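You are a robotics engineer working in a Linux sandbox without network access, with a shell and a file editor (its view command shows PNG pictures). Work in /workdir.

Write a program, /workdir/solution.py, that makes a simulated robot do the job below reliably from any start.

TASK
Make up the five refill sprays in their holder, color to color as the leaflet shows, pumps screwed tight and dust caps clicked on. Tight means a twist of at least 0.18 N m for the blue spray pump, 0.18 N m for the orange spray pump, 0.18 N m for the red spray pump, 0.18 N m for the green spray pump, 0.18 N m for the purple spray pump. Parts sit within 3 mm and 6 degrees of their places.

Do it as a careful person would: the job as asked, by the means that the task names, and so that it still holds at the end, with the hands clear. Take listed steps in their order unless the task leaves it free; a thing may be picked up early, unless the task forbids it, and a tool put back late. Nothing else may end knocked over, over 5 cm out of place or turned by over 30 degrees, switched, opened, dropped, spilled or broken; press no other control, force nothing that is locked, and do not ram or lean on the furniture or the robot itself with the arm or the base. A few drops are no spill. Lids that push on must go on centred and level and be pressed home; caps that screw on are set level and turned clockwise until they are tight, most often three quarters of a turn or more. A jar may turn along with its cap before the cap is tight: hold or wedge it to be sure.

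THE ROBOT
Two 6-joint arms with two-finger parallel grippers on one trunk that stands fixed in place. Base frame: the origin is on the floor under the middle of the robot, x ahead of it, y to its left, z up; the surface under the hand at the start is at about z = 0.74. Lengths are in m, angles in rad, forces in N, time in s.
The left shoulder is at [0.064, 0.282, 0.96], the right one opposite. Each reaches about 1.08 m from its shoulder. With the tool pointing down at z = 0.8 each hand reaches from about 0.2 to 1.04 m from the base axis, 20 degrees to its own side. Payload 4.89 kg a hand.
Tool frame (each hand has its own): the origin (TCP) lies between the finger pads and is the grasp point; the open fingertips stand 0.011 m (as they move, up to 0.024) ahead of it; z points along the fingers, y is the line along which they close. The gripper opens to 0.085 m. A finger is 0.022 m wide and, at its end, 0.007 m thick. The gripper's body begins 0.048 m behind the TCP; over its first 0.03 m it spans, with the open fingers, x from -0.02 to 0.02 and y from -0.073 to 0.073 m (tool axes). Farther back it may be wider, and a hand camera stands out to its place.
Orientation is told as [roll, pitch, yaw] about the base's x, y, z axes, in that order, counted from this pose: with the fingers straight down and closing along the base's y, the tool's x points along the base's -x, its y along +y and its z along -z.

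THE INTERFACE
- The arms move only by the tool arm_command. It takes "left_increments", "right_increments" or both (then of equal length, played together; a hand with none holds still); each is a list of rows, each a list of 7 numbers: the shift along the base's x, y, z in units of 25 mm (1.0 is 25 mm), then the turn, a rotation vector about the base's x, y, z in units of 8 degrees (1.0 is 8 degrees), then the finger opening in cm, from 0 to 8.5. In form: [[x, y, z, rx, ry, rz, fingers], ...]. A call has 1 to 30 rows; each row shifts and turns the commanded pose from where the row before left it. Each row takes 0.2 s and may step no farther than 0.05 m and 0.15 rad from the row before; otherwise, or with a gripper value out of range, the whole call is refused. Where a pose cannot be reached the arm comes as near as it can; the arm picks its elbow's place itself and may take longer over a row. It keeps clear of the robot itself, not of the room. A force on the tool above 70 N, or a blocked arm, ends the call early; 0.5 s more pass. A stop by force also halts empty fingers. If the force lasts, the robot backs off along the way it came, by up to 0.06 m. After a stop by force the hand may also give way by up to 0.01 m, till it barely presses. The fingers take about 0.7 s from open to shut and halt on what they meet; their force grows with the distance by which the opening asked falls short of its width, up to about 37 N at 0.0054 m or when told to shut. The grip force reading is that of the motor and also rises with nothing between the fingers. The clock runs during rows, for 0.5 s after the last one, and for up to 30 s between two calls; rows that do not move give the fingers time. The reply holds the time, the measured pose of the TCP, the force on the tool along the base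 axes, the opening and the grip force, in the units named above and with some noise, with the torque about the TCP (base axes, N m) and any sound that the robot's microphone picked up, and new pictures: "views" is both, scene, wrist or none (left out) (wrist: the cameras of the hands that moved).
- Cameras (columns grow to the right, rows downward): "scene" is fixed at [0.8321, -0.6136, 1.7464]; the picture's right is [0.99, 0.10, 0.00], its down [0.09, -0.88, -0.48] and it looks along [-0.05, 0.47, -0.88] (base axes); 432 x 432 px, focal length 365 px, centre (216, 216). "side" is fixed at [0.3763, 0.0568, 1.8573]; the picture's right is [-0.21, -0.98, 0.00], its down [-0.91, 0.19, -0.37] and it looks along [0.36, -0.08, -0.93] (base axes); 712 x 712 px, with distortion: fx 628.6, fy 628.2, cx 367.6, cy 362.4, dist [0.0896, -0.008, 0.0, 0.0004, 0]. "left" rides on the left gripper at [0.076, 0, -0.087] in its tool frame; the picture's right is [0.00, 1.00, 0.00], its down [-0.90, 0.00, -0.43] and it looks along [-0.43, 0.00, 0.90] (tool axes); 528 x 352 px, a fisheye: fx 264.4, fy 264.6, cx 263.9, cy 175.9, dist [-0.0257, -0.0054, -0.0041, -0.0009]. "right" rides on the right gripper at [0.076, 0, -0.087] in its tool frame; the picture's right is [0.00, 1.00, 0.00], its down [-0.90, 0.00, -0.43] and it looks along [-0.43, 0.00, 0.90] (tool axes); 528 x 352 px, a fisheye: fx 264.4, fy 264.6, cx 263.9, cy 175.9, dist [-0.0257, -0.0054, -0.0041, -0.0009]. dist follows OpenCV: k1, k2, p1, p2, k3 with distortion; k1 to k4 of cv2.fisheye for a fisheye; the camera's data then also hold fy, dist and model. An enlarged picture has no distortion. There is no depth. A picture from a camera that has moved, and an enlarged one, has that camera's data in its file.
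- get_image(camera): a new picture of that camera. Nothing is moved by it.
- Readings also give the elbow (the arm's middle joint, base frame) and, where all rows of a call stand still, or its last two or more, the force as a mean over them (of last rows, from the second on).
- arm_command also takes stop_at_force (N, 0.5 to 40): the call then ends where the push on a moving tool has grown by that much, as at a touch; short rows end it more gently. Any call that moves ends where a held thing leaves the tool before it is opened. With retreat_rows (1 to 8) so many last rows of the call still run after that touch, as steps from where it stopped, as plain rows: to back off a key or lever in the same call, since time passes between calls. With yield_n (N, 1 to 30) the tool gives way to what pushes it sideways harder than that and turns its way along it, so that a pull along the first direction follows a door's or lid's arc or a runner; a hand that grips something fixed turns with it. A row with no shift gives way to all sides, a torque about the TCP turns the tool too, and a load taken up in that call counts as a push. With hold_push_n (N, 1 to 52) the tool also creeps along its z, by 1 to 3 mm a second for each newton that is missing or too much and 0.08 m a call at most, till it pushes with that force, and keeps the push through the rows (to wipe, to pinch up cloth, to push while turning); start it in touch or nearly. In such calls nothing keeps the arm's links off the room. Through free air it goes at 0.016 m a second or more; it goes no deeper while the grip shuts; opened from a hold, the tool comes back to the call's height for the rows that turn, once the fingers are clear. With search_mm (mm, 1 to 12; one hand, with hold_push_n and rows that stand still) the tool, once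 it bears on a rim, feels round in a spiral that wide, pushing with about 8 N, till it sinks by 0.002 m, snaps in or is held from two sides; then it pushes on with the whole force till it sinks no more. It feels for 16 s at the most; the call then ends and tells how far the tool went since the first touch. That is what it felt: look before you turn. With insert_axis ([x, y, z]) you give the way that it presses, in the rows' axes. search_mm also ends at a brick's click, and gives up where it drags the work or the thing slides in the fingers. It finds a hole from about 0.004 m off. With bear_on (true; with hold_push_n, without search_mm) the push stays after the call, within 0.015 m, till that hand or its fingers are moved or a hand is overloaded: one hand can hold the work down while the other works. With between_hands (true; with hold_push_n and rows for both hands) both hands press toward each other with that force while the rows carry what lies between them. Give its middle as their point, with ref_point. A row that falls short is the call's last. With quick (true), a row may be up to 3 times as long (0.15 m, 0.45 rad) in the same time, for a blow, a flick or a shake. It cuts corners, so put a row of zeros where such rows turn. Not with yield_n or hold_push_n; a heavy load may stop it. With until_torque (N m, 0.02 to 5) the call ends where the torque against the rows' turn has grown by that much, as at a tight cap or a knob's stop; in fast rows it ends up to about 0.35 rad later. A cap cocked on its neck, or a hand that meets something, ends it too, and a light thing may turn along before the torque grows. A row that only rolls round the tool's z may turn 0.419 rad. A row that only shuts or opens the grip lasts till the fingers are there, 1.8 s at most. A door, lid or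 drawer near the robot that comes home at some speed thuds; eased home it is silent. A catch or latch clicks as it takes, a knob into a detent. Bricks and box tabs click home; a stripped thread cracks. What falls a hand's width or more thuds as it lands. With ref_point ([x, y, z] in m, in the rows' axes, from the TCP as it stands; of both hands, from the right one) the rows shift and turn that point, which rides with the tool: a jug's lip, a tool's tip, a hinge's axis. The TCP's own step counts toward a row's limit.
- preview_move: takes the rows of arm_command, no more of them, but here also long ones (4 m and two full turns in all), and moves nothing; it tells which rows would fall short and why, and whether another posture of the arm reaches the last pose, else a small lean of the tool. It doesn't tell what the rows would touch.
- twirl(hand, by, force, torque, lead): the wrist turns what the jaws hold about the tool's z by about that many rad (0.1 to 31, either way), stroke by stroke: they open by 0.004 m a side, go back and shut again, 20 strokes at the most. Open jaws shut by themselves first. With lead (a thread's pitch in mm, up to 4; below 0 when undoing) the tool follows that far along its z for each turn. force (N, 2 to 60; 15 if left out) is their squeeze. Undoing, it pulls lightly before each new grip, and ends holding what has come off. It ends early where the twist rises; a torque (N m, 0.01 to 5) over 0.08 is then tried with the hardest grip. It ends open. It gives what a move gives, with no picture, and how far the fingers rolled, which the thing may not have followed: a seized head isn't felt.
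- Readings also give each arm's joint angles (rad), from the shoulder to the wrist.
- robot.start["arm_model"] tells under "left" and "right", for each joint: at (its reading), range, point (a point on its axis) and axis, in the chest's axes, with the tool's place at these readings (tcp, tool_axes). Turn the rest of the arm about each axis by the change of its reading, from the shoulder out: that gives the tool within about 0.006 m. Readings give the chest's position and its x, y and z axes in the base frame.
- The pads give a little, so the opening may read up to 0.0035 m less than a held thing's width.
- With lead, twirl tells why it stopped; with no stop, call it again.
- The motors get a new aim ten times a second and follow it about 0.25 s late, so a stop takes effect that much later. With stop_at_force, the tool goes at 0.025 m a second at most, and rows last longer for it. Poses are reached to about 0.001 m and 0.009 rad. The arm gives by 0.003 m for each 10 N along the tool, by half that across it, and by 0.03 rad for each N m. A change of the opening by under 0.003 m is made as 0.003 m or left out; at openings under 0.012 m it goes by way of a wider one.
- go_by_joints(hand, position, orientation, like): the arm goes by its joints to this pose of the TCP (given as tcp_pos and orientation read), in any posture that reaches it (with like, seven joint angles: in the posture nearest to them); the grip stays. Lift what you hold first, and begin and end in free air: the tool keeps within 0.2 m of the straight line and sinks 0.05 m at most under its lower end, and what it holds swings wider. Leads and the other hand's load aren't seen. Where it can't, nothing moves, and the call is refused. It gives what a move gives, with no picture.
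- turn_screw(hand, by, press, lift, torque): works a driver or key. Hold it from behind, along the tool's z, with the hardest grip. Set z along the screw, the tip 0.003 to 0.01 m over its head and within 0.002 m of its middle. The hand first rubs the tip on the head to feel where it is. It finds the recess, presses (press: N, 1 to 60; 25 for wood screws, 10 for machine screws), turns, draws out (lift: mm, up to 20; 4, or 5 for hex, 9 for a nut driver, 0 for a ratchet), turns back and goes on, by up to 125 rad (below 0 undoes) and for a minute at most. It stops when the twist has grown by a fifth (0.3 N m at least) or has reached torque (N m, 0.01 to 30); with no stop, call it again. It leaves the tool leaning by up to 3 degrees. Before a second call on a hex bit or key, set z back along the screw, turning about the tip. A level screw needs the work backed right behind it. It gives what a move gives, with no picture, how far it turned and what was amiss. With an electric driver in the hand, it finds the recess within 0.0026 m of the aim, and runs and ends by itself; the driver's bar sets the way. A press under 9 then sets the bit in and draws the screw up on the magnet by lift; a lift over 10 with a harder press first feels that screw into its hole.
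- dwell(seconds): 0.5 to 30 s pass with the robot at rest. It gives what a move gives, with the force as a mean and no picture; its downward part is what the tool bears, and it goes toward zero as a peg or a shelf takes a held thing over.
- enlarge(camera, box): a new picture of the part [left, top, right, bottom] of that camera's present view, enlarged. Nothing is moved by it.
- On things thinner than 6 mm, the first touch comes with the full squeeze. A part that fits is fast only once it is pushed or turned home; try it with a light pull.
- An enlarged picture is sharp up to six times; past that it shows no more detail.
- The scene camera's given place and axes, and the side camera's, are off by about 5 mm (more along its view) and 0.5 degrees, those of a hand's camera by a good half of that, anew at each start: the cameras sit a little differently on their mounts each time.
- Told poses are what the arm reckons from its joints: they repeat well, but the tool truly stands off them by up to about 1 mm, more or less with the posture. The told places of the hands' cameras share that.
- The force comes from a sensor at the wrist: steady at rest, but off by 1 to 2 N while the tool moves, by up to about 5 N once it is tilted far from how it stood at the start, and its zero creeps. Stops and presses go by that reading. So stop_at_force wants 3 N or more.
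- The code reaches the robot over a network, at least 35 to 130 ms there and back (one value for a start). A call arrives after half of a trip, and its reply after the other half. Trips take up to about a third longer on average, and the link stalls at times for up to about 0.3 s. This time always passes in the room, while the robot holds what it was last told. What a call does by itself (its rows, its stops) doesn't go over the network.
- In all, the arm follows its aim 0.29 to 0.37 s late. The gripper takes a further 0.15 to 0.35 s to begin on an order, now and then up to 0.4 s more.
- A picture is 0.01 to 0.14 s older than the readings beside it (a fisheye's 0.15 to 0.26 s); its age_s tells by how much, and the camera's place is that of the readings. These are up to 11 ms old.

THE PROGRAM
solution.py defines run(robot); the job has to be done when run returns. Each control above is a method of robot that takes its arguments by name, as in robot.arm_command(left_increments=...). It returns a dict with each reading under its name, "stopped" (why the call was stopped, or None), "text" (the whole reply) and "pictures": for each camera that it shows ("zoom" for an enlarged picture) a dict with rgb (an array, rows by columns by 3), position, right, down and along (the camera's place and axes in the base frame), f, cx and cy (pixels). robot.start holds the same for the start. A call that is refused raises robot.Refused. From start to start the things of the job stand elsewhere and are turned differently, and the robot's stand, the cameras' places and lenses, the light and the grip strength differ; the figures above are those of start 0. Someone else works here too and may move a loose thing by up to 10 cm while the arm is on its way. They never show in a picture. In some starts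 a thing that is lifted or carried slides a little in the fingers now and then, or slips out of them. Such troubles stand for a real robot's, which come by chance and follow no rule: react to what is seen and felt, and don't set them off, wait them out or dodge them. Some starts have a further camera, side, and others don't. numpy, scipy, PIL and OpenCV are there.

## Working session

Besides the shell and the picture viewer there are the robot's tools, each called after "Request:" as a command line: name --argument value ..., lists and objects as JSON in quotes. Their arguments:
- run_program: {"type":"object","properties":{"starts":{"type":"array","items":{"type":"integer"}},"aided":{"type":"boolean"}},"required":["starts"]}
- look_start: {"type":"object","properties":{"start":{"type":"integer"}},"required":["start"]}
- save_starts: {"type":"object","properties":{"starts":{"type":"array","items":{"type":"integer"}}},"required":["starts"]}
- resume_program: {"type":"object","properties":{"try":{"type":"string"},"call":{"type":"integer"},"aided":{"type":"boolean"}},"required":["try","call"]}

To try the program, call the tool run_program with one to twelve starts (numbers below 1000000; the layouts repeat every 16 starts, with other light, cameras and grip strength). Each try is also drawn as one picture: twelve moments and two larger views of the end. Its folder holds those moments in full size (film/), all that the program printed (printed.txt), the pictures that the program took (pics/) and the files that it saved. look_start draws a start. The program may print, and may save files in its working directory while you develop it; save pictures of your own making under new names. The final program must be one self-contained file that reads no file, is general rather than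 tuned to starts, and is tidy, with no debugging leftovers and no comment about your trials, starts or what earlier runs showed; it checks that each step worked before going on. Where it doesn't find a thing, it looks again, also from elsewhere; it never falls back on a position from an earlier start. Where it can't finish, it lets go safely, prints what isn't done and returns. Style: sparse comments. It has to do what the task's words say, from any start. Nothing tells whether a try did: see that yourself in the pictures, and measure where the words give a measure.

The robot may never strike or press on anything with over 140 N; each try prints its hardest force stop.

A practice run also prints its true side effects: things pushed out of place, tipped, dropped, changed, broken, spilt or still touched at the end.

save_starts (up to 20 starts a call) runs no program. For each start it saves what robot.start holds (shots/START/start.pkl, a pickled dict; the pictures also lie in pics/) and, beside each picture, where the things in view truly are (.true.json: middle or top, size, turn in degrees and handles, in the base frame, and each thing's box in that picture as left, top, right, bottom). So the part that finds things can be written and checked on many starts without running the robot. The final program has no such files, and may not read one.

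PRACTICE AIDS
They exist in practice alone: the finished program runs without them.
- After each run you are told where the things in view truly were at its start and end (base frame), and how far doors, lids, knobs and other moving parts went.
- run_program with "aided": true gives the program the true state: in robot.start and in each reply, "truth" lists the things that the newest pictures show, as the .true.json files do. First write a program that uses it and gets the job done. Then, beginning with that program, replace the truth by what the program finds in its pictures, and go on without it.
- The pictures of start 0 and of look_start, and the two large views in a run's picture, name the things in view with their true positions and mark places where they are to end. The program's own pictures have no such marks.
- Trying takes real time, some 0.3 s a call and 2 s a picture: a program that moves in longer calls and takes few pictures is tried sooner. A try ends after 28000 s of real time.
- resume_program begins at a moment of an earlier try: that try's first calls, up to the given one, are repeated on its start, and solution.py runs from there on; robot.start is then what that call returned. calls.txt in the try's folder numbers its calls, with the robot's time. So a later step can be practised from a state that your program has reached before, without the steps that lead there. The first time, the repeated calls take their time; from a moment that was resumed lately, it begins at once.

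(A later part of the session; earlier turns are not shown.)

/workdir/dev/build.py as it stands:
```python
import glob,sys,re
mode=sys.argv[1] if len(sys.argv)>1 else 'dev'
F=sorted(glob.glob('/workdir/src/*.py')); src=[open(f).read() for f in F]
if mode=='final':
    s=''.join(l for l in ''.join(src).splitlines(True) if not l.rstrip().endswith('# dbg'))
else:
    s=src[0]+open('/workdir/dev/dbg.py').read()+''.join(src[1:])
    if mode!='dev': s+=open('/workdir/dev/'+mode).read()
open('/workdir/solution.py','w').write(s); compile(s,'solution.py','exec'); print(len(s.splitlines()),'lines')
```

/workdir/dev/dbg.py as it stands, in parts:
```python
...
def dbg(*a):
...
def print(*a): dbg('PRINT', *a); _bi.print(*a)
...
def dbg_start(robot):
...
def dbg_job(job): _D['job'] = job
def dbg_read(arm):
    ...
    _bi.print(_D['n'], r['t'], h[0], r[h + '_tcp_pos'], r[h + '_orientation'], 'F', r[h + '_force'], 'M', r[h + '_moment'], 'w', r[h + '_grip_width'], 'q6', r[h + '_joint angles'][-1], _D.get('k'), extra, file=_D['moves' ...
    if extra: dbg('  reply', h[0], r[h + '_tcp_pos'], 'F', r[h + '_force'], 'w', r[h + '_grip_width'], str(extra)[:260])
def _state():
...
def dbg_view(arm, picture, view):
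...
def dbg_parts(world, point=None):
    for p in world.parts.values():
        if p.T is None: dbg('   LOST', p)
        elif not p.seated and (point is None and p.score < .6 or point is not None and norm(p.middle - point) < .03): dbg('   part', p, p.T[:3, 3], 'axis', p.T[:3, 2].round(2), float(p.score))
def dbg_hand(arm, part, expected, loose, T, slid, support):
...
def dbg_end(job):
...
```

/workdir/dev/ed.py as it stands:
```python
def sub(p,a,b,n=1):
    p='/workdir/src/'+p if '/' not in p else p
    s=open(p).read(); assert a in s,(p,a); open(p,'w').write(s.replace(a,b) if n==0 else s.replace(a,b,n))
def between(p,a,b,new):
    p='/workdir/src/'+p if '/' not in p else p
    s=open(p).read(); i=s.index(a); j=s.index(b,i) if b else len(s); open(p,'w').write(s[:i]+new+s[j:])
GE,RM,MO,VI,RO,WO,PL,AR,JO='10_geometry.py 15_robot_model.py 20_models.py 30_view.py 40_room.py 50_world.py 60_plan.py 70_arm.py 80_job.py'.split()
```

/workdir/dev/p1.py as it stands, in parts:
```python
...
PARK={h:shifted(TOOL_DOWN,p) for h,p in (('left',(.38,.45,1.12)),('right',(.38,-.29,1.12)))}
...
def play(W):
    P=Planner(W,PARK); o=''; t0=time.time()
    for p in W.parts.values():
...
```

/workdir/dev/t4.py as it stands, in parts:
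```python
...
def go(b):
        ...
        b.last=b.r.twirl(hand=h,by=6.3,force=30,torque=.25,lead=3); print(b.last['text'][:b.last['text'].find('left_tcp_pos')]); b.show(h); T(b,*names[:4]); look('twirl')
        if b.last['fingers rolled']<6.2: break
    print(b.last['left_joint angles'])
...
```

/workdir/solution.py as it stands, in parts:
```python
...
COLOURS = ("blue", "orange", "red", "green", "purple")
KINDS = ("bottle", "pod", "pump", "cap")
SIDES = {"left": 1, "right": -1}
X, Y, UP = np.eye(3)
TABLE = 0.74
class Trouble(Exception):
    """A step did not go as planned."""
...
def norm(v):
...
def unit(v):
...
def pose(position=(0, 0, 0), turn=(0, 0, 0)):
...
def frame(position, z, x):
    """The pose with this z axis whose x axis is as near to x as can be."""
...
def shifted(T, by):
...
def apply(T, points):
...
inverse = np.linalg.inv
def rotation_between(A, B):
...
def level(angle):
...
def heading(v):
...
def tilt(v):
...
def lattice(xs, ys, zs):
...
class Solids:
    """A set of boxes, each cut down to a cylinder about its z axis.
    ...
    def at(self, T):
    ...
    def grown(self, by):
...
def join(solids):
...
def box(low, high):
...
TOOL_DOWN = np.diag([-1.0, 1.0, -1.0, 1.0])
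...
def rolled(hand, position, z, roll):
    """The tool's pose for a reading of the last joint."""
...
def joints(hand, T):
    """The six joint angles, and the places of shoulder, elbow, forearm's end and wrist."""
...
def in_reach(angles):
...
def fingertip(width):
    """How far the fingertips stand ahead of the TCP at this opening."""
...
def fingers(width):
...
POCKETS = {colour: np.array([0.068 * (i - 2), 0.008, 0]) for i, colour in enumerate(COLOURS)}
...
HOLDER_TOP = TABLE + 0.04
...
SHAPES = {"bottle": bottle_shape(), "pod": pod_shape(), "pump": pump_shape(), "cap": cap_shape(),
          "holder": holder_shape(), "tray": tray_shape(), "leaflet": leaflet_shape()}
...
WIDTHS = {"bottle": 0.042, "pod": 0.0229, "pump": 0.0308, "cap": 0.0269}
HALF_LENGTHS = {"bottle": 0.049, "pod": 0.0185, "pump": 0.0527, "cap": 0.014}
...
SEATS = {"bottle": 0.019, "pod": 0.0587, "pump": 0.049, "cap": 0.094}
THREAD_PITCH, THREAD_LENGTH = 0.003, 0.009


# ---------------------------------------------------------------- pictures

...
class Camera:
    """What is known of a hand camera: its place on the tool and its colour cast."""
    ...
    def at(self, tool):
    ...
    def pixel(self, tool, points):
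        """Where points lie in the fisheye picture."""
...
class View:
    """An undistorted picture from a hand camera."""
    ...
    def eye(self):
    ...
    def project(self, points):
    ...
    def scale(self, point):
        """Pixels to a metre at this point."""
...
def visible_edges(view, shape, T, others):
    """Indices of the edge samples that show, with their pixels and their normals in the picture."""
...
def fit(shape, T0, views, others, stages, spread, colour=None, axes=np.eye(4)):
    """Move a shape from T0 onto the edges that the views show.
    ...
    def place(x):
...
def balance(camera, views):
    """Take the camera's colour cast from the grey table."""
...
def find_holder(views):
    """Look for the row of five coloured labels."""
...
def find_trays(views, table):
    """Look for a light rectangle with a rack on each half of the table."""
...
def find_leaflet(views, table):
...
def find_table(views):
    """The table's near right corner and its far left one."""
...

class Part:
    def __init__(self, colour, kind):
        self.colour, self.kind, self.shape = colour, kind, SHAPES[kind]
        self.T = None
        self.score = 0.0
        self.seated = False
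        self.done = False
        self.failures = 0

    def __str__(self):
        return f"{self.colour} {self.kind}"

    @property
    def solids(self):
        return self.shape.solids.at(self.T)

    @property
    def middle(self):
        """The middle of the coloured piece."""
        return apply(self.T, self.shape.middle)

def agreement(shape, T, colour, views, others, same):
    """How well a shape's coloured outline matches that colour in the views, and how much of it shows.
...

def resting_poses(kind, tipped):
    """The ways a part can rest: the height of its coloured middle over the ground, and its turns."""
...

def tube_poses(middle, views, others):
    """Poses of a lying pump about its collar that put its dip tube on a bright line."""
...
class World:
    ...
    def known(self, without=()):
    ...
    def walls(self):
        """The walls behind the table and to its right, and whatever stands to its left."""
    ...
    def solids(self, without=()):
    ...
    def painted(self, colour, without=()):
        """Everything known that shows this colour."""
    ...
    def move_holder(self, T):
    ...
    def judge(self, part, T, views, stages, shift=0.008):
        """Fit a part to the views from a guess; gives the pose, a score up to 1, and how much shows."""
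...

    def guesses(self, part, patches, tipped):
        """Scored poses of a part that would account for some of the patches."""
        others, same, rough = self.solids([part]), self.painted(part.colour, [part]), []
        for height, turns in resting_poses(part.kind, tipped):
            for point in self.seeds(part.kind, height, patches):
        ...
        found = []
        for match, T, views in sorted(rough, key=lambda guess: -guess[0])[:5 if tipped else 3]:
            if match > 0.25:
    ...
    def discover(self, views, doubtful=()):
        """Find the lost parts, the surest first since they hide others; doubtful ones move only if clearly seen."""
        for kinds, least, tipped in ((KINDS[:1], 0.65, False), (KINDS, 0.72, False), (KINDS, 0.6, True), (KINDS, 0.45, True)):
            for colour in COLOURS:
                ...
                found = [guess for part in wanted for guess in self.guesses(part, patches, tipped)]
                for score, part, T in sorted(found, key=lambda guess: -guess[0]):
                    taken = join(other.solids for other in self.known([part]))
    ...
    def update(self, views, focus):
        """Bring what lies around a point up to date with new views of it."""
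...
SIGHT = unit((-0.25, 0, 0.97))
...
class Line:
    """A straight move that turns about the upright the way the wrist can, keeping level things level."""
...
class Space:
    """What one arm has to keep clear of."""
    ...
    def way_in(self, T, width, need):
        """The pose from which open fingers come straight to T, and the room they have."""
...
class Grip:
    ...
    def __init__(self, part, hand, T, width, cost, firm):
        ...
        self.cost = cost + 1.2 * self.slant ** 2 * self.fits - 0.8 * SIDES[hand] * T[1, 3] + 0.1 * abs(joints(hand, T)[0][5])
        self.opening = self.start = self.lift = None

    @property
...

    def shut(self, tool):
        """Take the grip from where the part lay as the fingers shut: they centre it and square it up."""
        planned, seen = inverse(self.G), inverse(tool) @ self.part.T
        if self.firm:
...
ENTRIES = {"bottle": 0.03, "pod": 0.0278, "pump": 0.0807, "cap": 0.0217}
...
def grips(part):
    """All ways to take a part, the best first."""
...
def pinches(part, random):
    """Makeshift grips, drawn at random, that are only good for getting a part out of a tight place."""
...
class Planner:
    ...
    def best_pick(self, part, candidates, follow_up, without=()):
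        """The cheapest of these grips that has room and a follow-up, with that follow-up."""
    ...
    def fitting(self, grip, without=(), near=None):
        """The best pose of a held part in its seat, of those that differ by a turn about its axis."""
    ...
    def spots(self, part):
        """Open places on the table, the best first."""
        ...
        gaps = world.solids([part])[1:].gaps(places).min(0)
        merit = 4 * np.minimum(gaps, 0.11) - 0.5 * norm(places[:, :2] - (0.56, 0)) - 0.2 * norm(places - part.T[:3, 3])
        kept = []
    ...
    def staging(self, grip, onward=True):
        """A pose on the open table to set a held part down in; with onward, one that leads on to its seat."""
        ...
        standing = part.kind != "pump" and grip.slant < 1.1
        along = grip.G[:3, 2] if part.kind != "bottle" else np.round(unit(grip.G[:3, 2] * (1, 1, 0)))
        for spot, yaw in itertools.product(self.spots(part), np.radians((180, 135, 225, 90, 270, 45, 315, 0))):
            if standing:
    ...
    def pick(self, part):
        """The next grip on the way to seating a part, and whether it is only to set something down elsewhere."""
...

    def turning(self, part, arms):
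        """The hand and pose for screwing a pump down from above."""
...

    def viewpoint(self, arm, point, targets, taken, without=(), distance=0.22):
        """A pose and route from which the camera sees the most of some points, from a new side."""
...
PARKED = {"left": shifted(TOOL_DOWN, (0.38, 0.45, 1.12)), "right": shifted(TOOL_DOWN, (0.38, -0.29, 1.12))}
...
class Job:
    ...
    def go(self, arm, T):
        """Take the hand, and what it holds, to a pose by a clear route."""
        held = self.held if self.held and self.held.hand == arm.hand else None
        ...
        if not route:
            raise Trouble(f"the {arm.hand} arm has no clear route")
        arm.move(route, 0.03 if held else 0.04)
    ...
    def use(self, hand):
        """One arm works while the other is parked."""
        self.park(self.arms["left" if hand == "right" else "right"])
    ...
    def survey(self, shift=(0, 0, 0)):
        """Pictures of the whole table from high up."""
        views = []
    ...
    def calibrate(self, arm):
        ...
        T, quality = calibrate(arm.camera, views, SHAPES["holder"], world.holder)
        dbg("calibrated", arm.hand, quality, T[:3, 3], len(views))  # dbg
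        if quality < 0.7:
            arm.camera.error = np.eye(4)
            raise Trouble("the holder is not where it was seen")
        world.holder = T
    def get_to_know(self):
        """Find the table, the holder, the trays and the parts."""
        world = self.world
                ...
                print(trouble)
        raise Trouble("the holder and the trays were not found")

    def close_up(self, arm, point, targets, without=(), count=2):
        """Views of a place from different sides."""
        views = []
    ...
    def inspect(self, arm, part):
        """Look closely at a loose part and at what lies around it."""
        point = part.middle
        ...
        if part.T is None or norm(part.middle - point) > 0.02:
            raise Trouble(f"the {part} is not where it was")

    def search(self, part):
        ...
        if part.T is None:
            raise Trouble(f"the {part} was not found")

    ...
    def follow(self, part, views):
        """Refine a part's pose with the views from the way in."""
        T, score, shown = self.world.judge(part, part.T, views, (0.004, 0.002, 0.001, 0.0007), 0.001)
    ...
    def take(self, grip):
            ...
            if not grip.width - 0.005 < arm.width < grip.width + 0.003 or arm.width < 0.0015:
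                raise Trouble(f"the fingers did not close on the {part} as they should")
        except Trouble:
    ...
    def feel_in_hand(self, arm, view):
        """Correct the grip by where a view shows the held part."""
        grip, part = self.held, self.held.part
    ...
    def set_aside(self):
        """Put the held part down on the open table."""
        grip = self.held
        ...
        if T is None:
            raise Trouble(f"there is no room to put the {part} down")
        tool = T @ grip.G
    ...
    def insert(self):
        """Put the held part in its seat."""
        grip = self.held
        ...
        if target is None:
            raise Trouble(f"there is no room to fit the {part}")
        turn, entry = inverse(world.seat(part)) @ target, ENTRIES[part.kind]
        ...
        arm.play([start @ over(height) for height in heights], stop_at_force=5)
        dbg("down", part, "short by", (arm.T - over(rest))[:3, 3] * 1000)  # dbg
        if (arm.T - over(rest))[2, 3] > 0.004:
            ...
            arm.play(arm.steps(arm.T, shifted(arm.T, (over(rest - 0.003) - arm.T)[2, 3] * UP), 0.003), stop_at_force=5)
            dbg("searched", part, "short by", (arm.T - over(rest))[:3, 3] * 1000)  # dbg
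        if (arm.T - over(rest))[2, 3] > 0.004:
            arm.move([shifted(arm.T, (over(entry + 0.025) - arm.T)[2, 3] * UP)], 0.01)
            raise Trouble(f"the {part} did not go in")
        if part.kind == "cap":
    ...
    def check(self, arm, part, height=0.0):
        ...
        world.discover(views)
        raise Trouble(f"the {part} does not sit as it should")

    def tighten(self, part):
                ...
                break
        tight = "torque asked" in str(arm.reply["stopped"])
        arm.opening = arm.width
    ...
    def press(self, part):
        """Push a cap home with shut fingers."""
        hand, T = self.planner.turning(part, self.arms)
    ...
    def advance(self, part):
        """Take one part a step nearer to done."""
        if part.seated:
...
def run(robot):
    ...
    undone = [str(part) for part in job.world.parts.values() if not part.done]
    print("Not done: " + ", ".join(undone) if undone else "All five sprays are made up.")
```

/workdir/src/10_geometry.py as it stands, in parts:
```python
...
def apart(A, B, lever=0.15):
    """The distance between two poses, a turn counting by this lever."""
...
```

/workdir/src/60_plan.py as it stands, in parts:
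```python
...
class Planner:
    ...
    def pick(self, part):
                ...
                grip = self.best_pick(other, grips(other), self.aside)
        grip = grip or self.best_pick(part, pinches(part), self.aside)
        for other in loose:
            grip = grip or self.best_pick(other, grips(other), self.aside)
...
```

View /workdir/v/a.png

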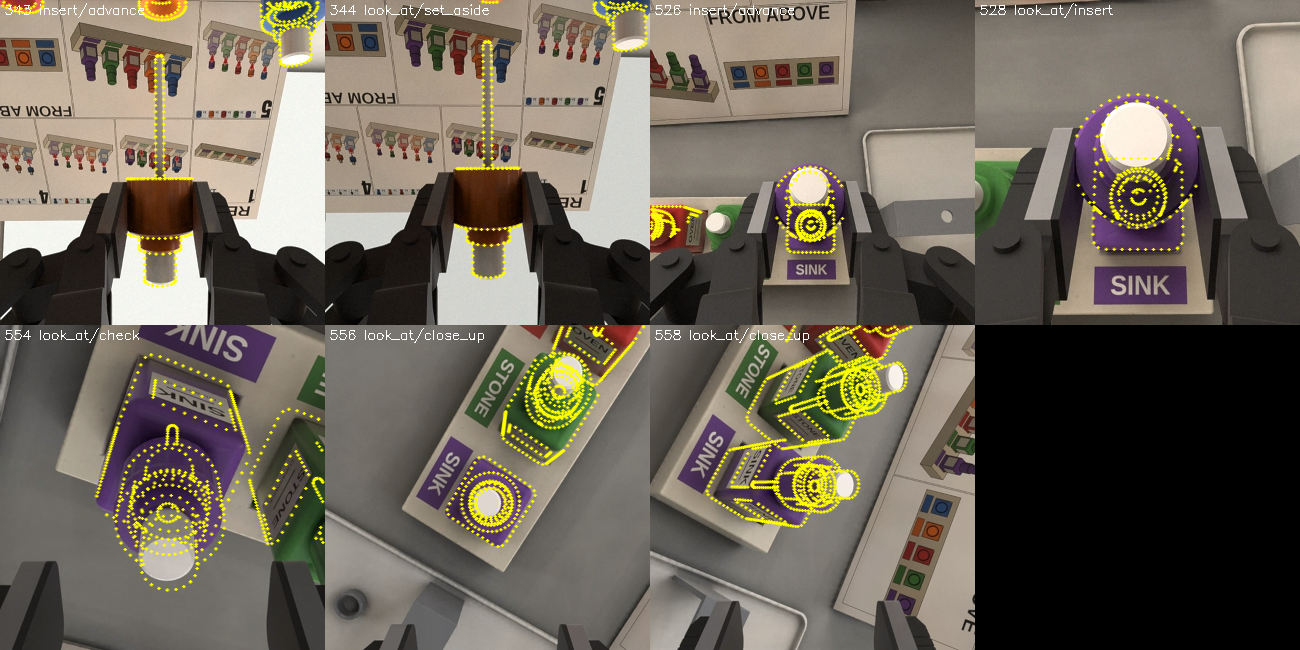

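```bash
cd /workdir && cat > src/70_arm.py <<'E'


# ---------------------------------------------------------------- moving and looking

class Arm:
    def __init__(self, robot, hand):
        self.robot, self.hand, self.heard = robot, hand, ""
        self.camera = Camera(robot.get_image(camera=hand)["pictures"][hand], self.told(robot.start))
        self.read(robot.start)
        self.opening = min(self.width, 0.085)

    def told(self, reply):
        turn = Rotation.from_euler("xyz", reply[f"{self.hand}_orientation"]).as_rotvec()
        return pose(reply[f"{self.hand}_tcp_pos"], turn) @ TOOL_DOWN

    def read(self, reply):
        self.T = shifted(self.told(reply), -self.camera.bias)
        self.width = reply[f"{self.hand}_grip_width"]
        self.heard += str(reply.get("heard") or "")
        self.reply = reply
        dbg_read(self)  # dbg

    def call(self, control, **arguments):
        """Run a control that moves the arm; gives the reason if it was stopped."""
        try:
            self.read(control(**arguments))
        except self.robot.Refused as refusal:
            raise Trouble(f"the {self.hand} arm refused: {refusal}") from None
        if "left the tool" in str(self.reply["stopped"]):
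            raise Trouble(f"the part has slipped out of the {self.hand} hand")
        return self.reply["stopped"]

    def play(self, poses, **options):
        """Send one row for each pose."""
        rows = np.array([[*(B - A)[:3, 3] / 0.025, *np.degrees(rotation_between(A, B)) / 8, 100 * self.opening]
                         for A, B in zip([self.T, *poses], poses)]).tolist()
        for first in range(0, len(rows), 30):
            stopped = self.call(self.robot.arm_command, **{f"{self.hand}_increments": rows[first:first + 30]}, **options)
            if stopped:
                return stopped
        return None

    def steps(self, A, B, step):
        line = Line(self.hand, A, B)
        count = int(max(norm(line.shift) / step, line.turn / 0.13)) + 1
        return [line.at((i + 1) / count) for i in range(count)]

    def move(self, route, step=0.04, **options):
        """Follow a route through free air, resting at its corners, and see that the hand arrives."""
        poses = []
        for A, B in zip([self.T, *route], route):
            poses += self.steps(A, B, step) + [B, B]
        stopped = self.play(poses + poses[-1:], **options)
        for _ in range(2):
            if not stopped and 0.002 < self.off(route[-1]) < 0.03:
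                stopped = self.play(self.steps(self.T, route[-1], 0.01) + route[-1:] * 2, **options)
        if stopped or self.off(route[-1]) > 0.004:
            raise Trouble(f"the {self.hand} arm did not arrive: {stopped or 'it fell short'}")

    def lower(self, height, force, step=0.001):
        """Go straight down to this height, or till the push has grown by this force."""
        return self.play(self.steps(self.T, shifted(self.T, (height - self.T[2, 3]) * UP), step), stop_at_force=force)

    def off(self, T):
        return apart(self.T, T, 0.03)

    def align(self, T):
        """Make small corrections till the hand stands at T."""
        for _ in range(3):
            if self.off(T) > 0.0004:
                self.move([T], 0.01)

    def set_fingers(self, opening):
        self.opening = min(opening, 0.085)
        self.play([self.T] * 3)

    def look(self, box):
        picture = self.robot.enlarge(camera=self.hand, box=[int(side) for side in box])["pictures"]["zoom"]
        view = View(picture, self.camera, fingers(self.width).grown(0.0015).at(self.T))
        dbg_view(self, picture, view)  # dbg
        return view

    def look_at(self, points, margin):
        """An enlarged picture of these points and a margin around them."""
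        points = np.reshape(points, (-1, 1, 3)) + margin * np.vstack([np.eye(3), -np.eye(3)])
        pixels = np.clip(self.camera.pixel(self.T, points.reshape(-1, 3)), 0, (528, 352))
        half = np.clip(np.ptp(pixels, axis=0).max() / 2, 45, 135)
        middle = np.clip((pixels.min(0) + pixels.max(0)) / 2, half, np.array([528, 352]) - half)
        return self.look([*middle - half, *middle + half])
E
cat > src/80_job.py <<'E'


# ---------------------------------------------------------------- the job

# Where the hands stand to see the whole table: x, y and a lean to the left.
SURVEY = {"left": ((0.52, 0.48, 0.1), (0.8, 0.48, 0.1), (0.8, 0.2, 0), (0.52, 0.2, 0)),
          "right": ((0.52, -0.28, -0.3), (0.8, -0.28, -0.3), (0.8, -0.06, 0), (0.52, -0.06, 0))}
WHOLE_VIEW, NEAR_VIEW = (94, 40, 434, 220), (144, 0, 382, 230)
TWIST = 0.25


class Job:
    def __init__(self, robot):
        self.robot = robot
        self.arms = {hand: Arm(robot, hand) for hand in SIDES}
        self.world = World()
        self.planner = Planner(self.world)
        self.held = None
        self.holder_moved = False

    # ---- getting about

    def go(self, arm, T):
        """Take the hand, and what it holds, to a pose by a clear route."""
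        held = self.held if self.held and self.held.hand == arm.hand else None
        space = self.planner.space(arm.hand, [held.part] if held else [])
        route = space.route(arm.T, T, *((held.width, held.load) if held else (max(arm.opening, arm.width),)))
        if not route:
            raise Trouble(f"the {arm.hand} arm has no clear route")
        arm.move(route, 0.03 if held else 0.04)

    def park(self, arm):
        if arm.off(PARKED[arm.hand]) > 0.01:
            self.go(arm, PARKED[arm.hand])

    def use(self, hand):
        """One arm works while the other is parked."""
        self.park(self.arms["left" if hand == "right" else "right"])
        return self.arms[hand]

    def arm_for(self, point):
        """The arm on the side of a point; near the middle, the one that is at work."""
        working = sum(SIDES[hand] * (arm.off(PARKED[hand]) > 0.01) for hand, arm in self.arms.items())
        return self.use("left" if point[1] + 0.04 * working > 0 else "right")

    # ---- looking

    def survey(self, shift=(0, 0, 0)):
        """Pictures of the whole table from high up."""
        views = []
        for hand, stands in SURVEY.items():
            arm = self.use(hand) if self.world.trays else self.arms[hand]
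            for i, (x, y, lean) in enumerate(stands):
                T = shifted(pose((x, y, 1.12), lean * X) @ TOOL_DOWN, shift)
                while not in_reach(hand, T):
                    T = shifted(T, -0.005 * X)
                if self.world.trays and i == 0:
                    self.go(arm, T)
                else:
                    arm.move([T])
                views.append(arm.look(WHOLE_VIEW))
            arm.move([PARKED[hand]])
            balance(arm.camera, views[-len(stands):])
        return views

    def calibrate(self, arm):
        """Learn how the hand's camera sits from views of the holder on all sides; gives the holder's pose."""
        world, views = self.world, []
        space = Space(arm.hand, world.solids() + world.walls() + box((0, -1, 0), (2, 1, TABLE + 0.1)))
        for lean, yaw, distance in ((0, 0, 0.3), (0, -1.3, 0.19), (0.6, 0, 0.22), (0, 1.3, 0.19)):
            turn = pose(turn=yaw * UP) @ pose(turn=-lean * Y) @ TOOL_DOWN
            for nearer in (0, 0.05, 0.1, 0.15):
                point = world.holder[:3, 3] + nearer * unit((-1, SIDES[arm.hand], 0))
                T = shifted(turn, point - apply(turn, arm.camera.told[:3, 3] + distance * SIGHT))
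                route = in_reach(arm.hand, T) and space.room(T, arm.opening) > 0.01 and space.route(arm.T, T, arm.opening)
                if route:
                    arm.move(route)
                    views.append(arm.look(NEAR_VIEW))
                    break
        arm.move(space.route(arm.T, PARKED[arm.hand], arm.opening) or [shifted(arm.T, 0.1 * UP), PARKED[arm.hand]])
        T, quality = calibrate(arm.camera, views, SHAPES["holder"], world.holder)
        dbg("calibrated", arm.hand, quality, T[:3, 3], len(views))  # dbg
        if quality < 0.7:
            arm.camera.error = np.eye(4)
            raise Trouble("the holder is not where it was seen")
        return T

    def agree(self, holders):
        """Give each arm the bias that makes both see the holder in the same place."""
        mean = np.mean(holders, 0)
        self.world.holder = frame([*mean[:2, 3], HOLDER_TOP], UP, mean[:3, 0])
        for arm, T in zip(self.arms.values(), holders):
            arm.camera.bias += (T - self.world.holder)[:3, 3]
            arm.read(arm.reply)

    def get_to_know(self):
        """Find the table, the holder, the trays and the parts."""
        world = self.world
        for arm in self.arms.values():
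            arm.move([shifted(arm.T, max(1.12 - arm.T[2, 3], 0) * UP), PARKED[arm.hand]])
        for shift in ((0, 0, 0), (0.04, 0.03, 0.03), (-0.05, -0.03, 0.05), (0.02, 0, -0.03)):
            try:
                views = self.survey(shift)
                world.holder, support = find_holder(views)
                if support < 0.25:
                    continue
                world.table = find_table(views)
                world.leaflet = find_leaflet(views, world.table)[0]
                self.agree([self.calibrate(arm) for arm in self.arms.values()])
                trays = find_trays(views, world.table)
                dbg("room", world.table.ravel(), world.holder[:3, 3], [(T[:3, 3], round(float(support), 2)) for T, _, support in trays])  # dbg
                if min(support for _, _, support in trays) > 0.35:
                    world.trays = [tray[:2] for tray in trays]
                    world.discover(views)
                    dbg_parts(world)  # dbg
                    return
            except Trouble as trouble:
                print(trouble)
        raise Trouble("the holder and the trays were not found")

    def close_up(self, arm, point, targets, without=(), count=2, distance=0.22):
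        """Views of a place from different sides."""
        views = []
        for _ in range(count):
            route = self.planner.viewpoint(arm, point, targets, [view.eye for view in views], without, distance)
            if route:
                arm.move(route)
                views.append(arm.look_at(point, distance - 0.125))
        if not views:
            raise Trouble(f"the {arm.hand} camera cannot get a view")
        return views

    def inspect(self, arm, part):
        """Look closely at a loose part and at what lies around it."""
        point = part.middle
        views = self.close_up(arm, point, apply(part.T, part.shape.points[::5]), [part], 2 + (part.failures > 0))
        self.world.update(views, point)
        dbg_parts(self.world, point)  # dbg
        if part.T is None or norm(part.middle - point) > 0.02:
            raise Trouble(f"the {part} is not where it was")

    def look_around(self, point, distance):
        around = point + distance * lattice((-0.15, 0, 0.15), (-0.15, 0, 0.15), 0)
        self.world.update(self.close_up(self.arm_for(point), point, around, (), 3, distance), point)

    def look_everywhere(self):
        world = self.world
        views = self.survey(RANDOM.uniform(-0.03, 0.03, 3))
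        holder, support = find_holder(views)
        if support > 0.3 and apart(holder, world.holder) > 0.006:
            world.move_holder(holder)
        self.holder_moved = False
        world.update(views, world.holder[:3, 3])

    def search(self, part):
        """Look for a lost part: around its last place, over the whole table, then in all nooks."""
        world = self.world
        if part.last is not None:
            self.look_around(np.array([*part.last[:2], TABLE + 0.02]), 0.28)
            over_seat = norm((part.last - world.seat(part)[:3, 3])[:2]) < 0.02
            if part.T is None and over_seat and self.feel_seated(part):
                return
        if part.T is None:
            self.look_everywhere()
        nooks = [apply(T, (0.019, y, 0.018)) for T, _ in world.trays for y in (-0.05, 0.05)]
        nooks += [apply(world.holder, (x, 0, 0)) for x in (-0.1, 0.1)]
        for point in sorted(nooks, key=lambda point: 0 if part.last is None else norm(point - part.last)):
            if part.T is None:
                self.look_around(point, 0.22)
        dbg_parts(world, part.last)  # dbg
        if part.T is None:
            raise Trouble(f"the {part} was not found")

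    def sight_seat(self, colour, views, hidden=Solids(), without=()):
        """Measure where the holder stands, and the bottle of this colour in it; gives whether either showed."""
        world, bottle = self.world, self.world.parts[colour, "bottle"]
        others = join(part.solids for part in world.known(without)) + hidden
        showing = sum(len(visible_edges(view, SHAPES["holder"], world.holder, others)[0]) for view in views) > 30
        T, support = fit(SHAPES["holder"], world.holder, views, others, (0.005, 0.003, 0.002, 0.001, 0.0007),
                         (0.003, 0.003, 0.0007, 0.001, 0.001, 0.02) if showing else (0.0005,) * 3 + (0.001,) * 3)
        dbg("holder", (T - world.holder)[:3, 3] * 1000, rotation_between(world.holder, T), support, showing)  # dbg
        if support > 0.45:
            world.move_holder(T)
        elif showing:
            self.holder_moved = True
            raise Trouble("the holder is not where it was")
        return (bottle.seated and self.sight_bottle(bottle, views, hidden, without)) or showing

    def sight_bottle(self, bottle, views, hidden, without):
        others = self.world.solids([bottle, *without]).grown(-0.0005) + hidden
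        T, support = fit(bottle.shape, bottle.T, views, others, (0.002, 0.001, 0.0007),
                         (0.0006, 0.0006, 0.0001, 0.002, 0.002, 0.02))
        dbg("bottle", (T - bottle.T)[:3, 3] * 1000, support)  # dbg
        if support > 0.4:
            bottle.T = T
        return support > 0.4

    # ---- taking and letting go

    def follow(self, part, views):
        """Refine a part's pose with the views from the way in."""
        T, score, shown = self.world.judge(part, part.T, views, (0.004, 0.002, 0.001, 0.0007), 0.001)
        dbg("follow", part, (T - part.T)[:3, 3] * 1000, score, shown)  # dbg
        if shown > 0.35 * len(views):
            if score < 0.45:
                part.T = None
                raise Trouble(f"the {part} is not where it was")
            part.T = T if abs(T[2, 2]) < 0.997 else frame(T[:3, 3], np.sign(T[2, 2]) * UP, T[:3, 0])

    def take(self, grip):
        arm, part = self.use(grip.hand), grip.part
        planned, before = part.T @ grip.G, part.middle
        part.missed.append(planned)
        arm.opening = min(arm.opening, grip.opening)
        self.go(arm, grip.start)
        arm.set_fingers(grip.opening)
        views = [arm.look_at(part.middle, 0.04)]
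        self.follow(part, views)
        correction = (part.middle - before) * (1, 1, 0.5)
        try:
            arm.move([shifted(planned, correction)], 0.01, stop_at_force=5)
            views.append(arm.look_at(part.middle, 0.035))
            self.follow(part, views)
            arm.set_fingers(0)
            if not max(grip.width - 0.005, 0.0015) < arm.width < grip.width + (0.003 if grip.firm else 0.006):
                raise Trouble(f"the fingers did not close on the {part} as they should")
        except Trouble:
            arm.set_fingers(max(grip.opening, arm.width + 0.005))
            arm.move([grip.start], 0.01)
            raise
        grip.shut(arm.T, arm.width)
        self.held = grip
        if len(grip.lift) > 1:
            arm.move([shifted(T, correction) for T in grip.lift], 0.005, stop_at_force=10)
        else:
            arm.move([shifted(grip.lift[0], correction)], 0.015)
        part.missed.pop()

    def held_points(self, arm):
        return apply(arm.T, self.held.load)

    def feel_in_hand(self, arm, view):
        """Correct the grip by where a view shows the held part."""
        grip, part = self.held, self.held.part
        if not grip.holds(arm.width):
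            raise Trouble(f"the {part} has slipped in the fingers")
        expected = arm.T @ inverse(grip.G)
        T, support = fit(part.shape, expected, [view], Solids(), (0.008, 0.005, 0.003, 0.002, 0.001, 0.0007),
                         (0.003, 0.0003, 0.003, 0.005, 0.12, 0.005), part.colour, arm.T)
        loose = T  # dbg
        ends = np.outer((-1, 1), HALF_LENGTHS[part.kind] * UP)
        slid = norm(view.project(apply(T, ends)) - view.project(apply(expected, ends))).max() / view.scale(T[:3, 3])
        if slid < 0.001:
            T, support = fit(part.shape, expected, [view], Solids(), (0.0015, 0.001, 0.0007),
                             (0.0004, 0.0003, 0.0004, 0.003, 0.008, 0.003), axes=arm.T)
        dbg_hand(arm, part, expected, loose, T, slid, support)  # dbg
        if support > 0.3:
            grip.G = inverse(T) @ arm.T

    def let_go(self, arm, T):
        """Open the fingers on a part that now rests at T, if that is known, and draw back."""
        grip, self.held = self.held, None
        grip.part.T = T
        space = self.planner.space(arm.hand, [grip.part, *self.world.stack(grip.part.colour)])
        arm.set_fingers(max(grip.width + 0.009, arm.width + 0.006, 0.014))
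        back = space.way_in(arm.T, arm.opening, -0.003)[0]
        arm.move([shifted(arm.T, -0.055 * arm.T[:3, 2]) if back is None else back], 0.012)

    def set_aside(self):
        """Put the held part down on the open table."""
        grip = self.held
        arm, part = self.arms[grip.hand], grip.part
        self.feel_in_hand(arm, arm.look_at(self.held_points(arm), 0.012))
        T = self.planner.staging(grip)
        T = self.planner.aside(grip) if T is None else T
        if T is None:
            raise Trouble(f"there is no room to put the {part} down")
        self.go(arm, shifted(T @ grip.G, 0.035 * UP))
        self.feel_in_hand(arm, arm.look_at(self.held_points(arm), 0.012))
        tool = T @ grip.G
        arm.move([shifted(tool, 0.02 * UP)], 0.01, stop_at_force=5)
        near = shifted(tool, 0.006 * UP)
        arm.play(arm.steps(arm.T, near, 0.005) + arm.steps(near, shifted(tool, -0.003 * UP), 0.001), stop_at_force=3)
        self.let_go(arm, T)

    def abandon(self):
        """Let go of a part whose place in the fingers is not known, as low down as it can be brought."""
        arm, part = self.arms[self.held.hand], self.held.part
        try:
            if arm.width > 0.0015:
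                self.go(arm, shifted(arm.T, (self.planner.spots(part)[0] - arm.T[:3, 3]) * (1, 1, 0)))
        except Trouble as trouble:
            print(trouble)
        try:
            if arm.width > 0.0015:
                arm.lower(TABLE + 0.02, 3, 0.003)
        finally:
            part.T = arm.T @ inverse(self.held.G)
            self.let_go(arm, None)

    # ---- putting together

    def insert(self):
        """Put the held part in its seat."""
        grip = self.held
        arm, part, world = self.arms[grip.hand], grip.part, self.world
        target = self.planner.fitting(grip, near=joints(arm.hand, arm.T)[0][5])
        if target is None:
            raise Trouble(f"there is no room to fit the {part}")
        turn, entry = inverse(world.seat(part)) @ target, ENTRIES[part.kind]
        rest = THREAD_LENGTH if part.kind == "pump" else 0

        def over(height):
            return shifted(world.seat(part) @ turn @ grip.G, height * UP)

        def hidden():
            return part.shape.solids.at(arm.T @ inverse(grip.G)).grown(0.001)

        self.go(arm, over(entry + 0.025))
        self.feel_in_hand(arm, arm.look_at(self.held_points(arm), 0.015))
        mouth = apply(world.holder, POCKETS[part.colour] + np.outer((0, SEATS[part.kind]), UP))
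        if not self.sight_seat(part.colour, [arm.look_at(mouth, 0.075)], hidden(), [part]):
            self.sight_seat(part.colour, [arm.look(NEAR_VIEW)], hidden(), [part])
        arm.move([over(entry + 0.007)], 0.01)
        points = self.held_points(arm)
        view = arm.look_at(np.vstack([points, points.mean(0) - (HALF_LENGTHS[part.kind] + 0.025) * UP]), 0.02)
        self.feel_in_hand(arm, view)
        if part.kind != "bottle":
            self.sight_bottle(world.parts[part.colour, "bottle"], [view], hidden(), [part])
        arm.align(over(entry + 0.004))
        heights = [*np.arange(entry + 0.0025, entry - 0.005, -0.0015), *np.arange(entry - 0.008, rest + 0.004, -0.005),
                   *np.arange(rest + 0.003, rest - 0.0045, -0.001)]
        start, arm.heard = arm.T @ inverse(over(entry + 0.004)), ""
        arm.play([start @ over(height) for height in heights], stop_at_force=5)
        dbg("down", part, "short by", (arm.T - over(rest))[:3, 3] * 1000)  # dbg
        if (arm.T - over(rest))[2, 3] > 0.004:
            arm.play([arm.T] * 2, hold_push_n=6, search_mm=4, insert_axis=[0, 0, -1])
            arm.lower(over(rest - 0.003)[2, 3], 5, 0.002)
            dbg("searched", part, "short by", (arm.T - over(rest))[:3, 3] * 1000)  # dbg
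        if (arm.T - over(rest))[2, 3] > 0.004 and "snap" not in arm.heard:
            arm.move([shifted(arm.T, (over(entry + 0.025) - arm.T)[2, 3] * UP)], 0.01)
            raise Trouble(f"the {part} did not go in")
        if part.kind == "cap":
            arm.lower(arm.T[2, 3] - 0.012, 16)
        part.seated, part.turned = True, 0.0
        self.let_go(arm, world.seat(part) @ turn @ pose(rest * UP))
        height = self.check(arm, part, rest)
        part.done = height < 0.003 and (part.kind in ("bottle", "pod") or "snap" in arm.heard)

    def see_seated(self, part, views, height, closely):
        """The height of a part over its seat, if the views show it standing there."""
        world = self.world
        expected, others = shifted(world.seat(part), height * UP), world.solids([part]).grown(-0.0005)
        expected[:3, :3] = part.T[:3, :3]
        T, support = fit(part.shape, expected, views, others, (0.003, 0.002, 0.001, 0.0007),
                         (0.003, 0.003, 0.003, 0.05, 0.05, 0.05) if closely else (0.0007, 0.0007, 0.001, 0.01, 0.01, 0.02))
        match = agreement(part.shape, T, part.colour, views, others, world.painted(part.colour, [part]))[0]
        off = (T - expected)[:3, 3]
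        dbg("check", part, off * 1000, np.degrees(tilt(T[:3, 2])), support, match)  # dbg
        if support > 0.45 and match > 0.6 and norm(off) < (0.003 if closely else 0.0015) and tilt(T[:3, 2]) < 0.08:
            part.T = shifted(T, -off[2] * UP)
            return height + off[2]
        return None

    def check(self, arm, part, height=0.0):
        """Make sure that a part stands in its seat, and give its height over it; if not, it is loose again."""
        found = self.see_seated(part, [arm.look_at(part.middle, 0.05)], height, False)
        if found is not None:
            return found
        views = self.close_up(arm, part.middle, apply(part.T, part.shape.body), [part])
        self.sight_seat(part.colour, views)
        for guess in dict.fromkeys([height, *PLAY[part.kind]]):
            found = self.see_seated(part, views, guess, True)
            if found is not None:
                return found
        part.T, part.seated, part.done = None, False, False
        self.world.discover(views)
        if part.T is None or norm((part.T - self.world.seat(part))[:3, 3]) < 0.012:
            if self.feel_seated(part):
                return (part.T - self.world.seat(part))[2, 3]
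        raise Trouble(f"the {part} does not sit as it should")

    def feel_top(self, part, force):
        """Push down on a part's seat with the fingertips; gives how far over its place the part's top is met."""
        seat = self.world.seat(part)
        opening, top = (0.022, 0.031) if part.kind == "pump" else (0, HALF_LENGTHS[part.kind])
        hand, T = self.planner.overhead(part, self.arms)
        arm = self.use(hand)
        T[:3, 3] = apply(seat, (top + fingertip(opening)) * UP)
        arm.opening = min(arm.opening, 0.045)
        self.go(arm, shifted(T, 0.055 * UP))
        arm.set_fingers(opening)
        arm.heard = ""
        if not arm.lower(T[2, 3] + 0.012, 3, 0.003):
            arm.lower(T[2, 3] - 0.005 - force / 3000, force)
        height = (arm.T - T)[2, 3]
        dbg("felt", part, height * 1000)  # dbg
        arm.move([shifted(T, 0.055 * UP)], 0.012)
        arm.set_fingers(0.045)
        return arm, height

    def feel_seated(self, part):
        """Find out by touch whether a part is in its seat."""
        height = self.feel_top(part, 3)[1]
        if -0.002 < height < max(PLAY[part.kind]) + 0.0025:
            part.T, part.seated = shifted(self.world.seat(part), height * UP * (part.kind in ("pump", "cap"))), True
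            part.done = part.kind in ("bottle", "pod")
        return part.seated

    def press(self, cap):
        """Push a cap home with shut fingers."""
        arm, height = self.feel_top(cap, 22)
        home = "snap" in arm.heard or height < 0.001
        self.check(arm, cap)
        if not home:
            raise Trouble(f"the {cap} did not click on")
        cap.done = True

    def tighten(self, pump):
        """Screw a pump down till the twist is reached; one that jams on the way is screwed off again."""
        hand, T = self.planner.overhead(pump, self.arms)
        arm, seat = self.use(hand), self.world.seat(pump)
        T[:3, 3] = apply(seat, (0.032 + np.clip((pump.T - seat)[2, 3], 0, THREAD_LENGTH)) * UP)
        arm.opening = min(arm.opening, 0.045)
        self.go(arm, shifted(T, 0.05 * UP))
        arm.set_fingers(0.045)
        self.sight_seat(pump.colour, [arm.look_at(pump.middle, 0.075)])
        T[:2, 3] = self.world.seat(pump)[:2, 3]
        arm.align(shifted(T, 0.03 * UP))
        try:
            arm.move([T], 0.01, stop_at_force=5)
            arm.set_fingers(0)
            if abs(arm.width - WIDTHS["pump"]) > 0.003:
                pump.T, pump.seated = None, False
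                raise Trouble(f"the {pump} is not on its bottle")
            stopped = None
            while not stopped and pump.turned < 35:
                stopped = arm.call(self.robot.twirl, hand=hand, by=6.3, force=30, torque=TWIST, lead=1000 * THREAD_PITCH)
                pump.turned += max(abs(arm.reply["fingers rolled"]), 0.1)
            if pump.jammed:
                arm.call(self.robot.twirl, hand=hand, by=-pump.turned - 3, force=40, lead=-1000 * THREAD_PITCH)
        finally:
            arm.set_fingers(0.045)
            arm.move([shifted(arm.T, 0.055 * UP)], 0.012)
        if pump.jammed:
            pump.T, pump.seated, pump.jammed = shifted(seat, THREAD_LENGTH * UP), False, False
            raise Trouble(f"the {pump} has to be set on anew")
        pump.T = self.world.seat(pump)
        height = self.check(arm, pump)
        pump.T = shifted(pump.T, height * UP - (pump.T - self.world.seat(pump))[2, 3] * UP)
        pump.done = "torque asked" in str(stopped) and (height < 0.003 or pump.turned > 17)
        if not pump.done:
            pump.jammed = height > 0.003 and pump.failures % 2 == 1
            pump.turned = min(pump.turned, 20)
            raise Trouble(f"the {pump} is not screwed tight")

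    # ---- the whole

    def advance(self, part):
        """Take one part a step nearer to done."""
        if self.holder_moved:
            self.look_everywhere()
        if part.T is None and not part.seated:
            self.search(part)
        if part.seated:
            if not part.done:
                (self.tighten if part.kind == "pump" else self.press)(part)
            return
        arm = self.arm_for((2 * part.T[:3, 3] + self.world.seat(part)[:3, 3]) / 3)
        self.inspect(arm, part)
        grip, aside = self.planner.pick(part)
        if grip.hand != arm.hand or grip.part is not part:
            self.inspect(self.use(grip.hand), grip.part)
            grip, aside = self.planner.pick(part)
        dbg("grip", grip.part, grip.hand, "aside", aside, "slant", np.degrees(grip.slant), "width", grip.width, len(grip.lift))  # dbg
        self.take(grip)
        (self.set_aside if aside else self.insert)()

    def recover(self):
        """After a trouble, free the hand of what it holds."""
        for step in (self.set_aside, self.abandon):
            try:
                if self.held:
                    self.arms[self.held.hand].set_fingers(0)
                    step()
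            except Trouble as trouble:
                print(trouble)

    def work_on(self, kind):
        parts = self.world.parts
        for _ in range(50):
            ready = [parts[colour, kind] for colour in COLOURS
                     if all(parts[colour, below].done for below in KINDS[:KINDS.index(kind)])]
            waiting = [part for part in ready if not part.done and part.failures < 9]
            if not waiting:
                return
            part = min(waiting, key=lambda part: (part.failures // 3, not part.seated, part.T is None and part.last is None))
            dbg("=====", part, part.failures)  # dbg
            try:
                self.advance(part)
            except Trouble as trouble:
                print(trouble)
                part.failures += 1
                self.recover()

    def work(self):
        self.get_to_know()
        for kind in KINDS:
            self.work_on(kind)
        for arm in self.arms.values():
            self.park(arm)


def run(robot):
    dbg_start(robot)  # dbg
    job = Job(robot)
    dbg_job(job)  # dbg
    try:
        job.work()
    except Trouble as trouble:
        print(trouble)
    dbg_end(job)  # dbg
    undone = [str(part) for part in job.world.parts.values() if not part.done]
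    print("Not done: " + ", ".join(undone) if undone else "All five sprays are made up.")
E
python - <<'E'
import sys; sys.path.insert(0,'dev')
from ed import *
between(WO,'class Part:','    def __str__','''class Part:
    def __init__(self, colour, kind):
        self.colour, self.kind, self.shape = colour, kind, SHAPES[kind]
        self.pose = self.last = None
        self.seated = self.done = self.jammed = False
        self.score, self.turned, self.failures = 0.0, 0.0, 0
        self.missed = []

    @property
    def T(self):
        """The pose, or None while the part is lost; last keeps the place where it was known to be."""
        return self.pose

    @T.setter
    def T(self, T):
        self.pose = T
        if T is not None:
            self.last = T[:3, 3].copy()

''')
between(WO,'def resting_poses','def tube_poses','''def resting_poses(kind, freedom):
    """The ways a part can rest: the height of its coloured middle over the ground, and its turns.

    Freedom is 0 for the usual ways, 1 for those of a part that has tipped, and 2 for any at all.
    """
    middle = SHAPES[kind].middle[2]
    half, radius = HALF_LENGTHS[kind], WIDTHS[kind] / 2
    if freedom == 2:
        turns = [frame(0 * UP, np.sqrt(1 - z * z) * level(2.4 * i) + z * UP, UP) for i, z in enumerate(np.linspace(-0.9, 0.97, 40))]
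        return [(height, turns) for height in (0.02, 0.04, 0.065, 0.09)]
    yaws = np.radians((0, 22, 45, 68) if kind == "bottle" else (0,))
    standing = (-0.007 if kind == "pump" else half) + middle, [frame(0 * UP, UP, level(a)) for a in yaws]
    lying = radius, [frame(0 * UP, level(a), UP) for a in np.radians(np.arange(0, 360, 30))]
    upturned = half - middle, [frame(0 * UP, -UP, level(a)) for a in yaws]
    return [standing, lying, upturned][:3 if freedom else 1 + (kind == "pump")]


''')
sub(WO,'def guesses(self, part, patches, tipped):','def guesses(self, part, patches, freedom):')
sub(WO,'resting_poses(part.kind, tipped)','resting_poses(part.kind, freedom)')
sub(WO,'[:5 if tipped else 3]','[:5 if freedom else 3]')
between(WO,'        for kinds, least, tipped in','                for score, part, T in sorted(found','''        for kinds, least, freedom in ((KINDS[:1], 0.65, 0), (KINDS, 0.72, 0), (KINDS, 0.62, 1), (KINDS, 0.62, 2), (KINDS, 0.45, 1)):
            for colour in COLOURS:
                wanted = [part for part in (self.parts[colour, kind] for kind in kinds)
                          if (part.T is None and (freedom < 2 or part.last is not None)) or (part in doubtful and not freedom)]
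                patches = self.patches(colour, views) if wanted else None
                found = [guess for part in wanted for guess in self.guesses(part, patches, freedom)]
''')
sub(MO,'THREAD_PITCH, THREAD_LENGTH = 0.003, 0.009\n','''THREAD_PITCH, THREAD_LENGTH = 0.003, 0.009
# The heights over its seat at which a part may stand in it, before it is screwed or pressed home.
PLAY = {"bottle": (0,), "pod": (0,), "pump": (0, 0.0045, THREAD_LENGTH), "cap": (0, 0.003)}
''')
sub(PL,'''        self.opening = self.start = self.lift = None
''','''        self.cost += sum(1.2 * (apart(T, missed, 0.03) < 0.015) for missed in part.missed)
        self.opening = self.start = self.lift = self.felt = None
''')
sub(PL,'''    def shut(self, tool):
        """Take the grip from where the part lay as the fingers shut: they centre it and square it up."""
        planned,''','''    def holds(self, width):
        return width > 0.0015 and abs(width - self.felt) < 0.004

    def shut(self, tool, width):
        """Take the grip from where the part lay as the fingers shut: they centre it and square it up."""
        self.felt = width
        planned,''')
sub(PL,'''        along = grip.G[:3, 2] if part.kind != "bottle" else np.round(unit(grip.G[:3, 2] * (1, 1, 0)))
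''','''        along = heading(grip.G[:3, 2] + 0.01 * grip.G[:3, 0])
        along = level(np.round(along / (np.pi / 2)) * np.pi / 2 if part.kind == "bottle" else along)
''')
sub(PL,'''        grip = grip or self.best_pick(part, pinches(part), self.aside)
''','''        grip = grip or self.best_pick(part, grips(part), self.aside) or self.best_pick(part, pinches(part), self.aside)
''')
sub(PL,"0.2 * norm(places - part.T[:3, 3])","0.2 * norm(places - part.last)")
between(PL,'    def turning(self','    def viewpoint','''    def overhead(self, part, arms):
        """A hand, and its pose, for working on a part's seat from straight above."""
        options, stack = [], self.world.stack(part.colour)
        point = apply(self.world.seat(part), (0.032 if part.kind == "pump" else HALF_LENGTHS[part.kind] + 0.02) * UP)
        for hand, roll in itertools.product(SIDES, np.arange(-1.5, 1.6, 0.5)):
            space = self.space(hand, [part, *stack])
            room = min(space.room(rolled(hand, point + rise * UP, -UP, roll + turn), 0.045)
                       for rise, turn in [(0.06, 0), *((0, turn) for turn in np.arange(-1.2, 1.3, 0.3))])
            idle = arms[hand].off(PARKED[hand]) < 0.01
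            options.append((min(room, 0.012) - 0.001 * abs(roll) - 0.002 * idle, room, hand, rolled(hand, point, -UP, roll)))
        _, room, hand, T = max(options, key=lambda option: option[0])
        if room < 0.001:
            raise Trouble(f"there is no room over the {part}")
        return hand, T

''')
sub(PL,"without=(), distance=0.22):","without, distance):")
sub('dev/p1.py','Planner(W,PARK)','Planner(W)')
sub('dev/dbg.py',"if p.T is None: dbg('   LOST', p)","if p.T is None: (point is None or p.last is not None) and dbg('   LOST', p)")
sub('dev/dbg.py',"    if extra: dbg('  reply', h[0], r[h + '_tcp_pos'], 'F', r[h + '_force'], 'w', r[h + '_grip_width'], str(extra)[:260])",
"""    extra = {k: str(v).replace('the force on the tool changed by as much as was asked', 'touch').split('; the commanded')[0] for k, v in extra.items() if not k.startswith('stopped in')}
    if extra and not str(extra).endswith("touch'}"): dbg('  reply', h[0], r[h + '_tcp_pos'], 'F', r[h + '_force'], 'w', r[h + '_grip_width'], str(extra)[:260])""")
E
export OMP_NUM_THREADS=1 OPENBLAS_NUM_THREADS=1; python dev/build.py; python -m pyflakes solution.py 2>/dev/null | head; timeout 560 python dev/p1.py "[1,3,10,5,7,12]" 2>&1 | tail -20
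```

```text
2102 lines
1 16s STAGE orange pump l b91 g1 w4 room12.3 lift1 6s; STAGE red pump l b80 g8 w19 room9.0 lift3 2s; STAGE green pump r b90 g30 w24 room4.4 lift3 2s; 
3 8s 
10 18s STAGE green bottle l b45 g45 w24 room17.1 lift1 1s; STAGE blue pump l b83 g8 w31 room4.7 lift1 2s; STAGE green pump r b76 g15 w4 room7.5 lift3 2s; STAGE purple pump r b86 g14 w48 room6.8 lift3 7s; 
5 14s STAGE blue pump l b88 g0 w31 room4.9 lift1 1s; STAGE red pump l b83 g20 w48 room5.6 lift3 7s; 
7 12s STAGE red pump l b90 g8 w24 room8.3 lift3 2s; STAGE purple pump r b53 g38 w4 room4.7 lift1 2s; 
12 16s STAGE blue pump l b90 g0 w31 room5.4 lift1 2s; STAGE orange pump l b98 g8 w31 room4.4 lift1 2s; STAGE red pump l b106 g0 w19 room6.4 lift3 6s; 
```

```bash
cd /workdir && cat > dev/sum.py <<'E'
import sys,glob,re,os
for d in sorted(glob.glob('/workdir/runs/%s_start*'%sys.argv[1]),key=lambda d:int(d.split('start')[1].split('_')[0])):
    if not os.path.exists(d+'/dbg.txt'): print(d,'no dbg'); continue
    L=open(d+'/dbg.txt').read().splitlines(); s=int(d.split('start')[1].split('_')[0])
    print('##',os.path.basename(d),'layout',s%16,L[-1].split(']')[0]+']','aside',sum('aside True' in l for l in L))
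    last=None
    for l in L:
        if 'PRINT' in l or 'searched' in l or 'felt' in l or (len(sys.argv)>2 and re.search(sys.argv[2],l)):
            m=l.split('] ',1)[1]
            if m!=last: print('   ',l[:170].replace('PRINT ',''))
            last=m
E
python dev/build.py
```

```text
2102 lines
```

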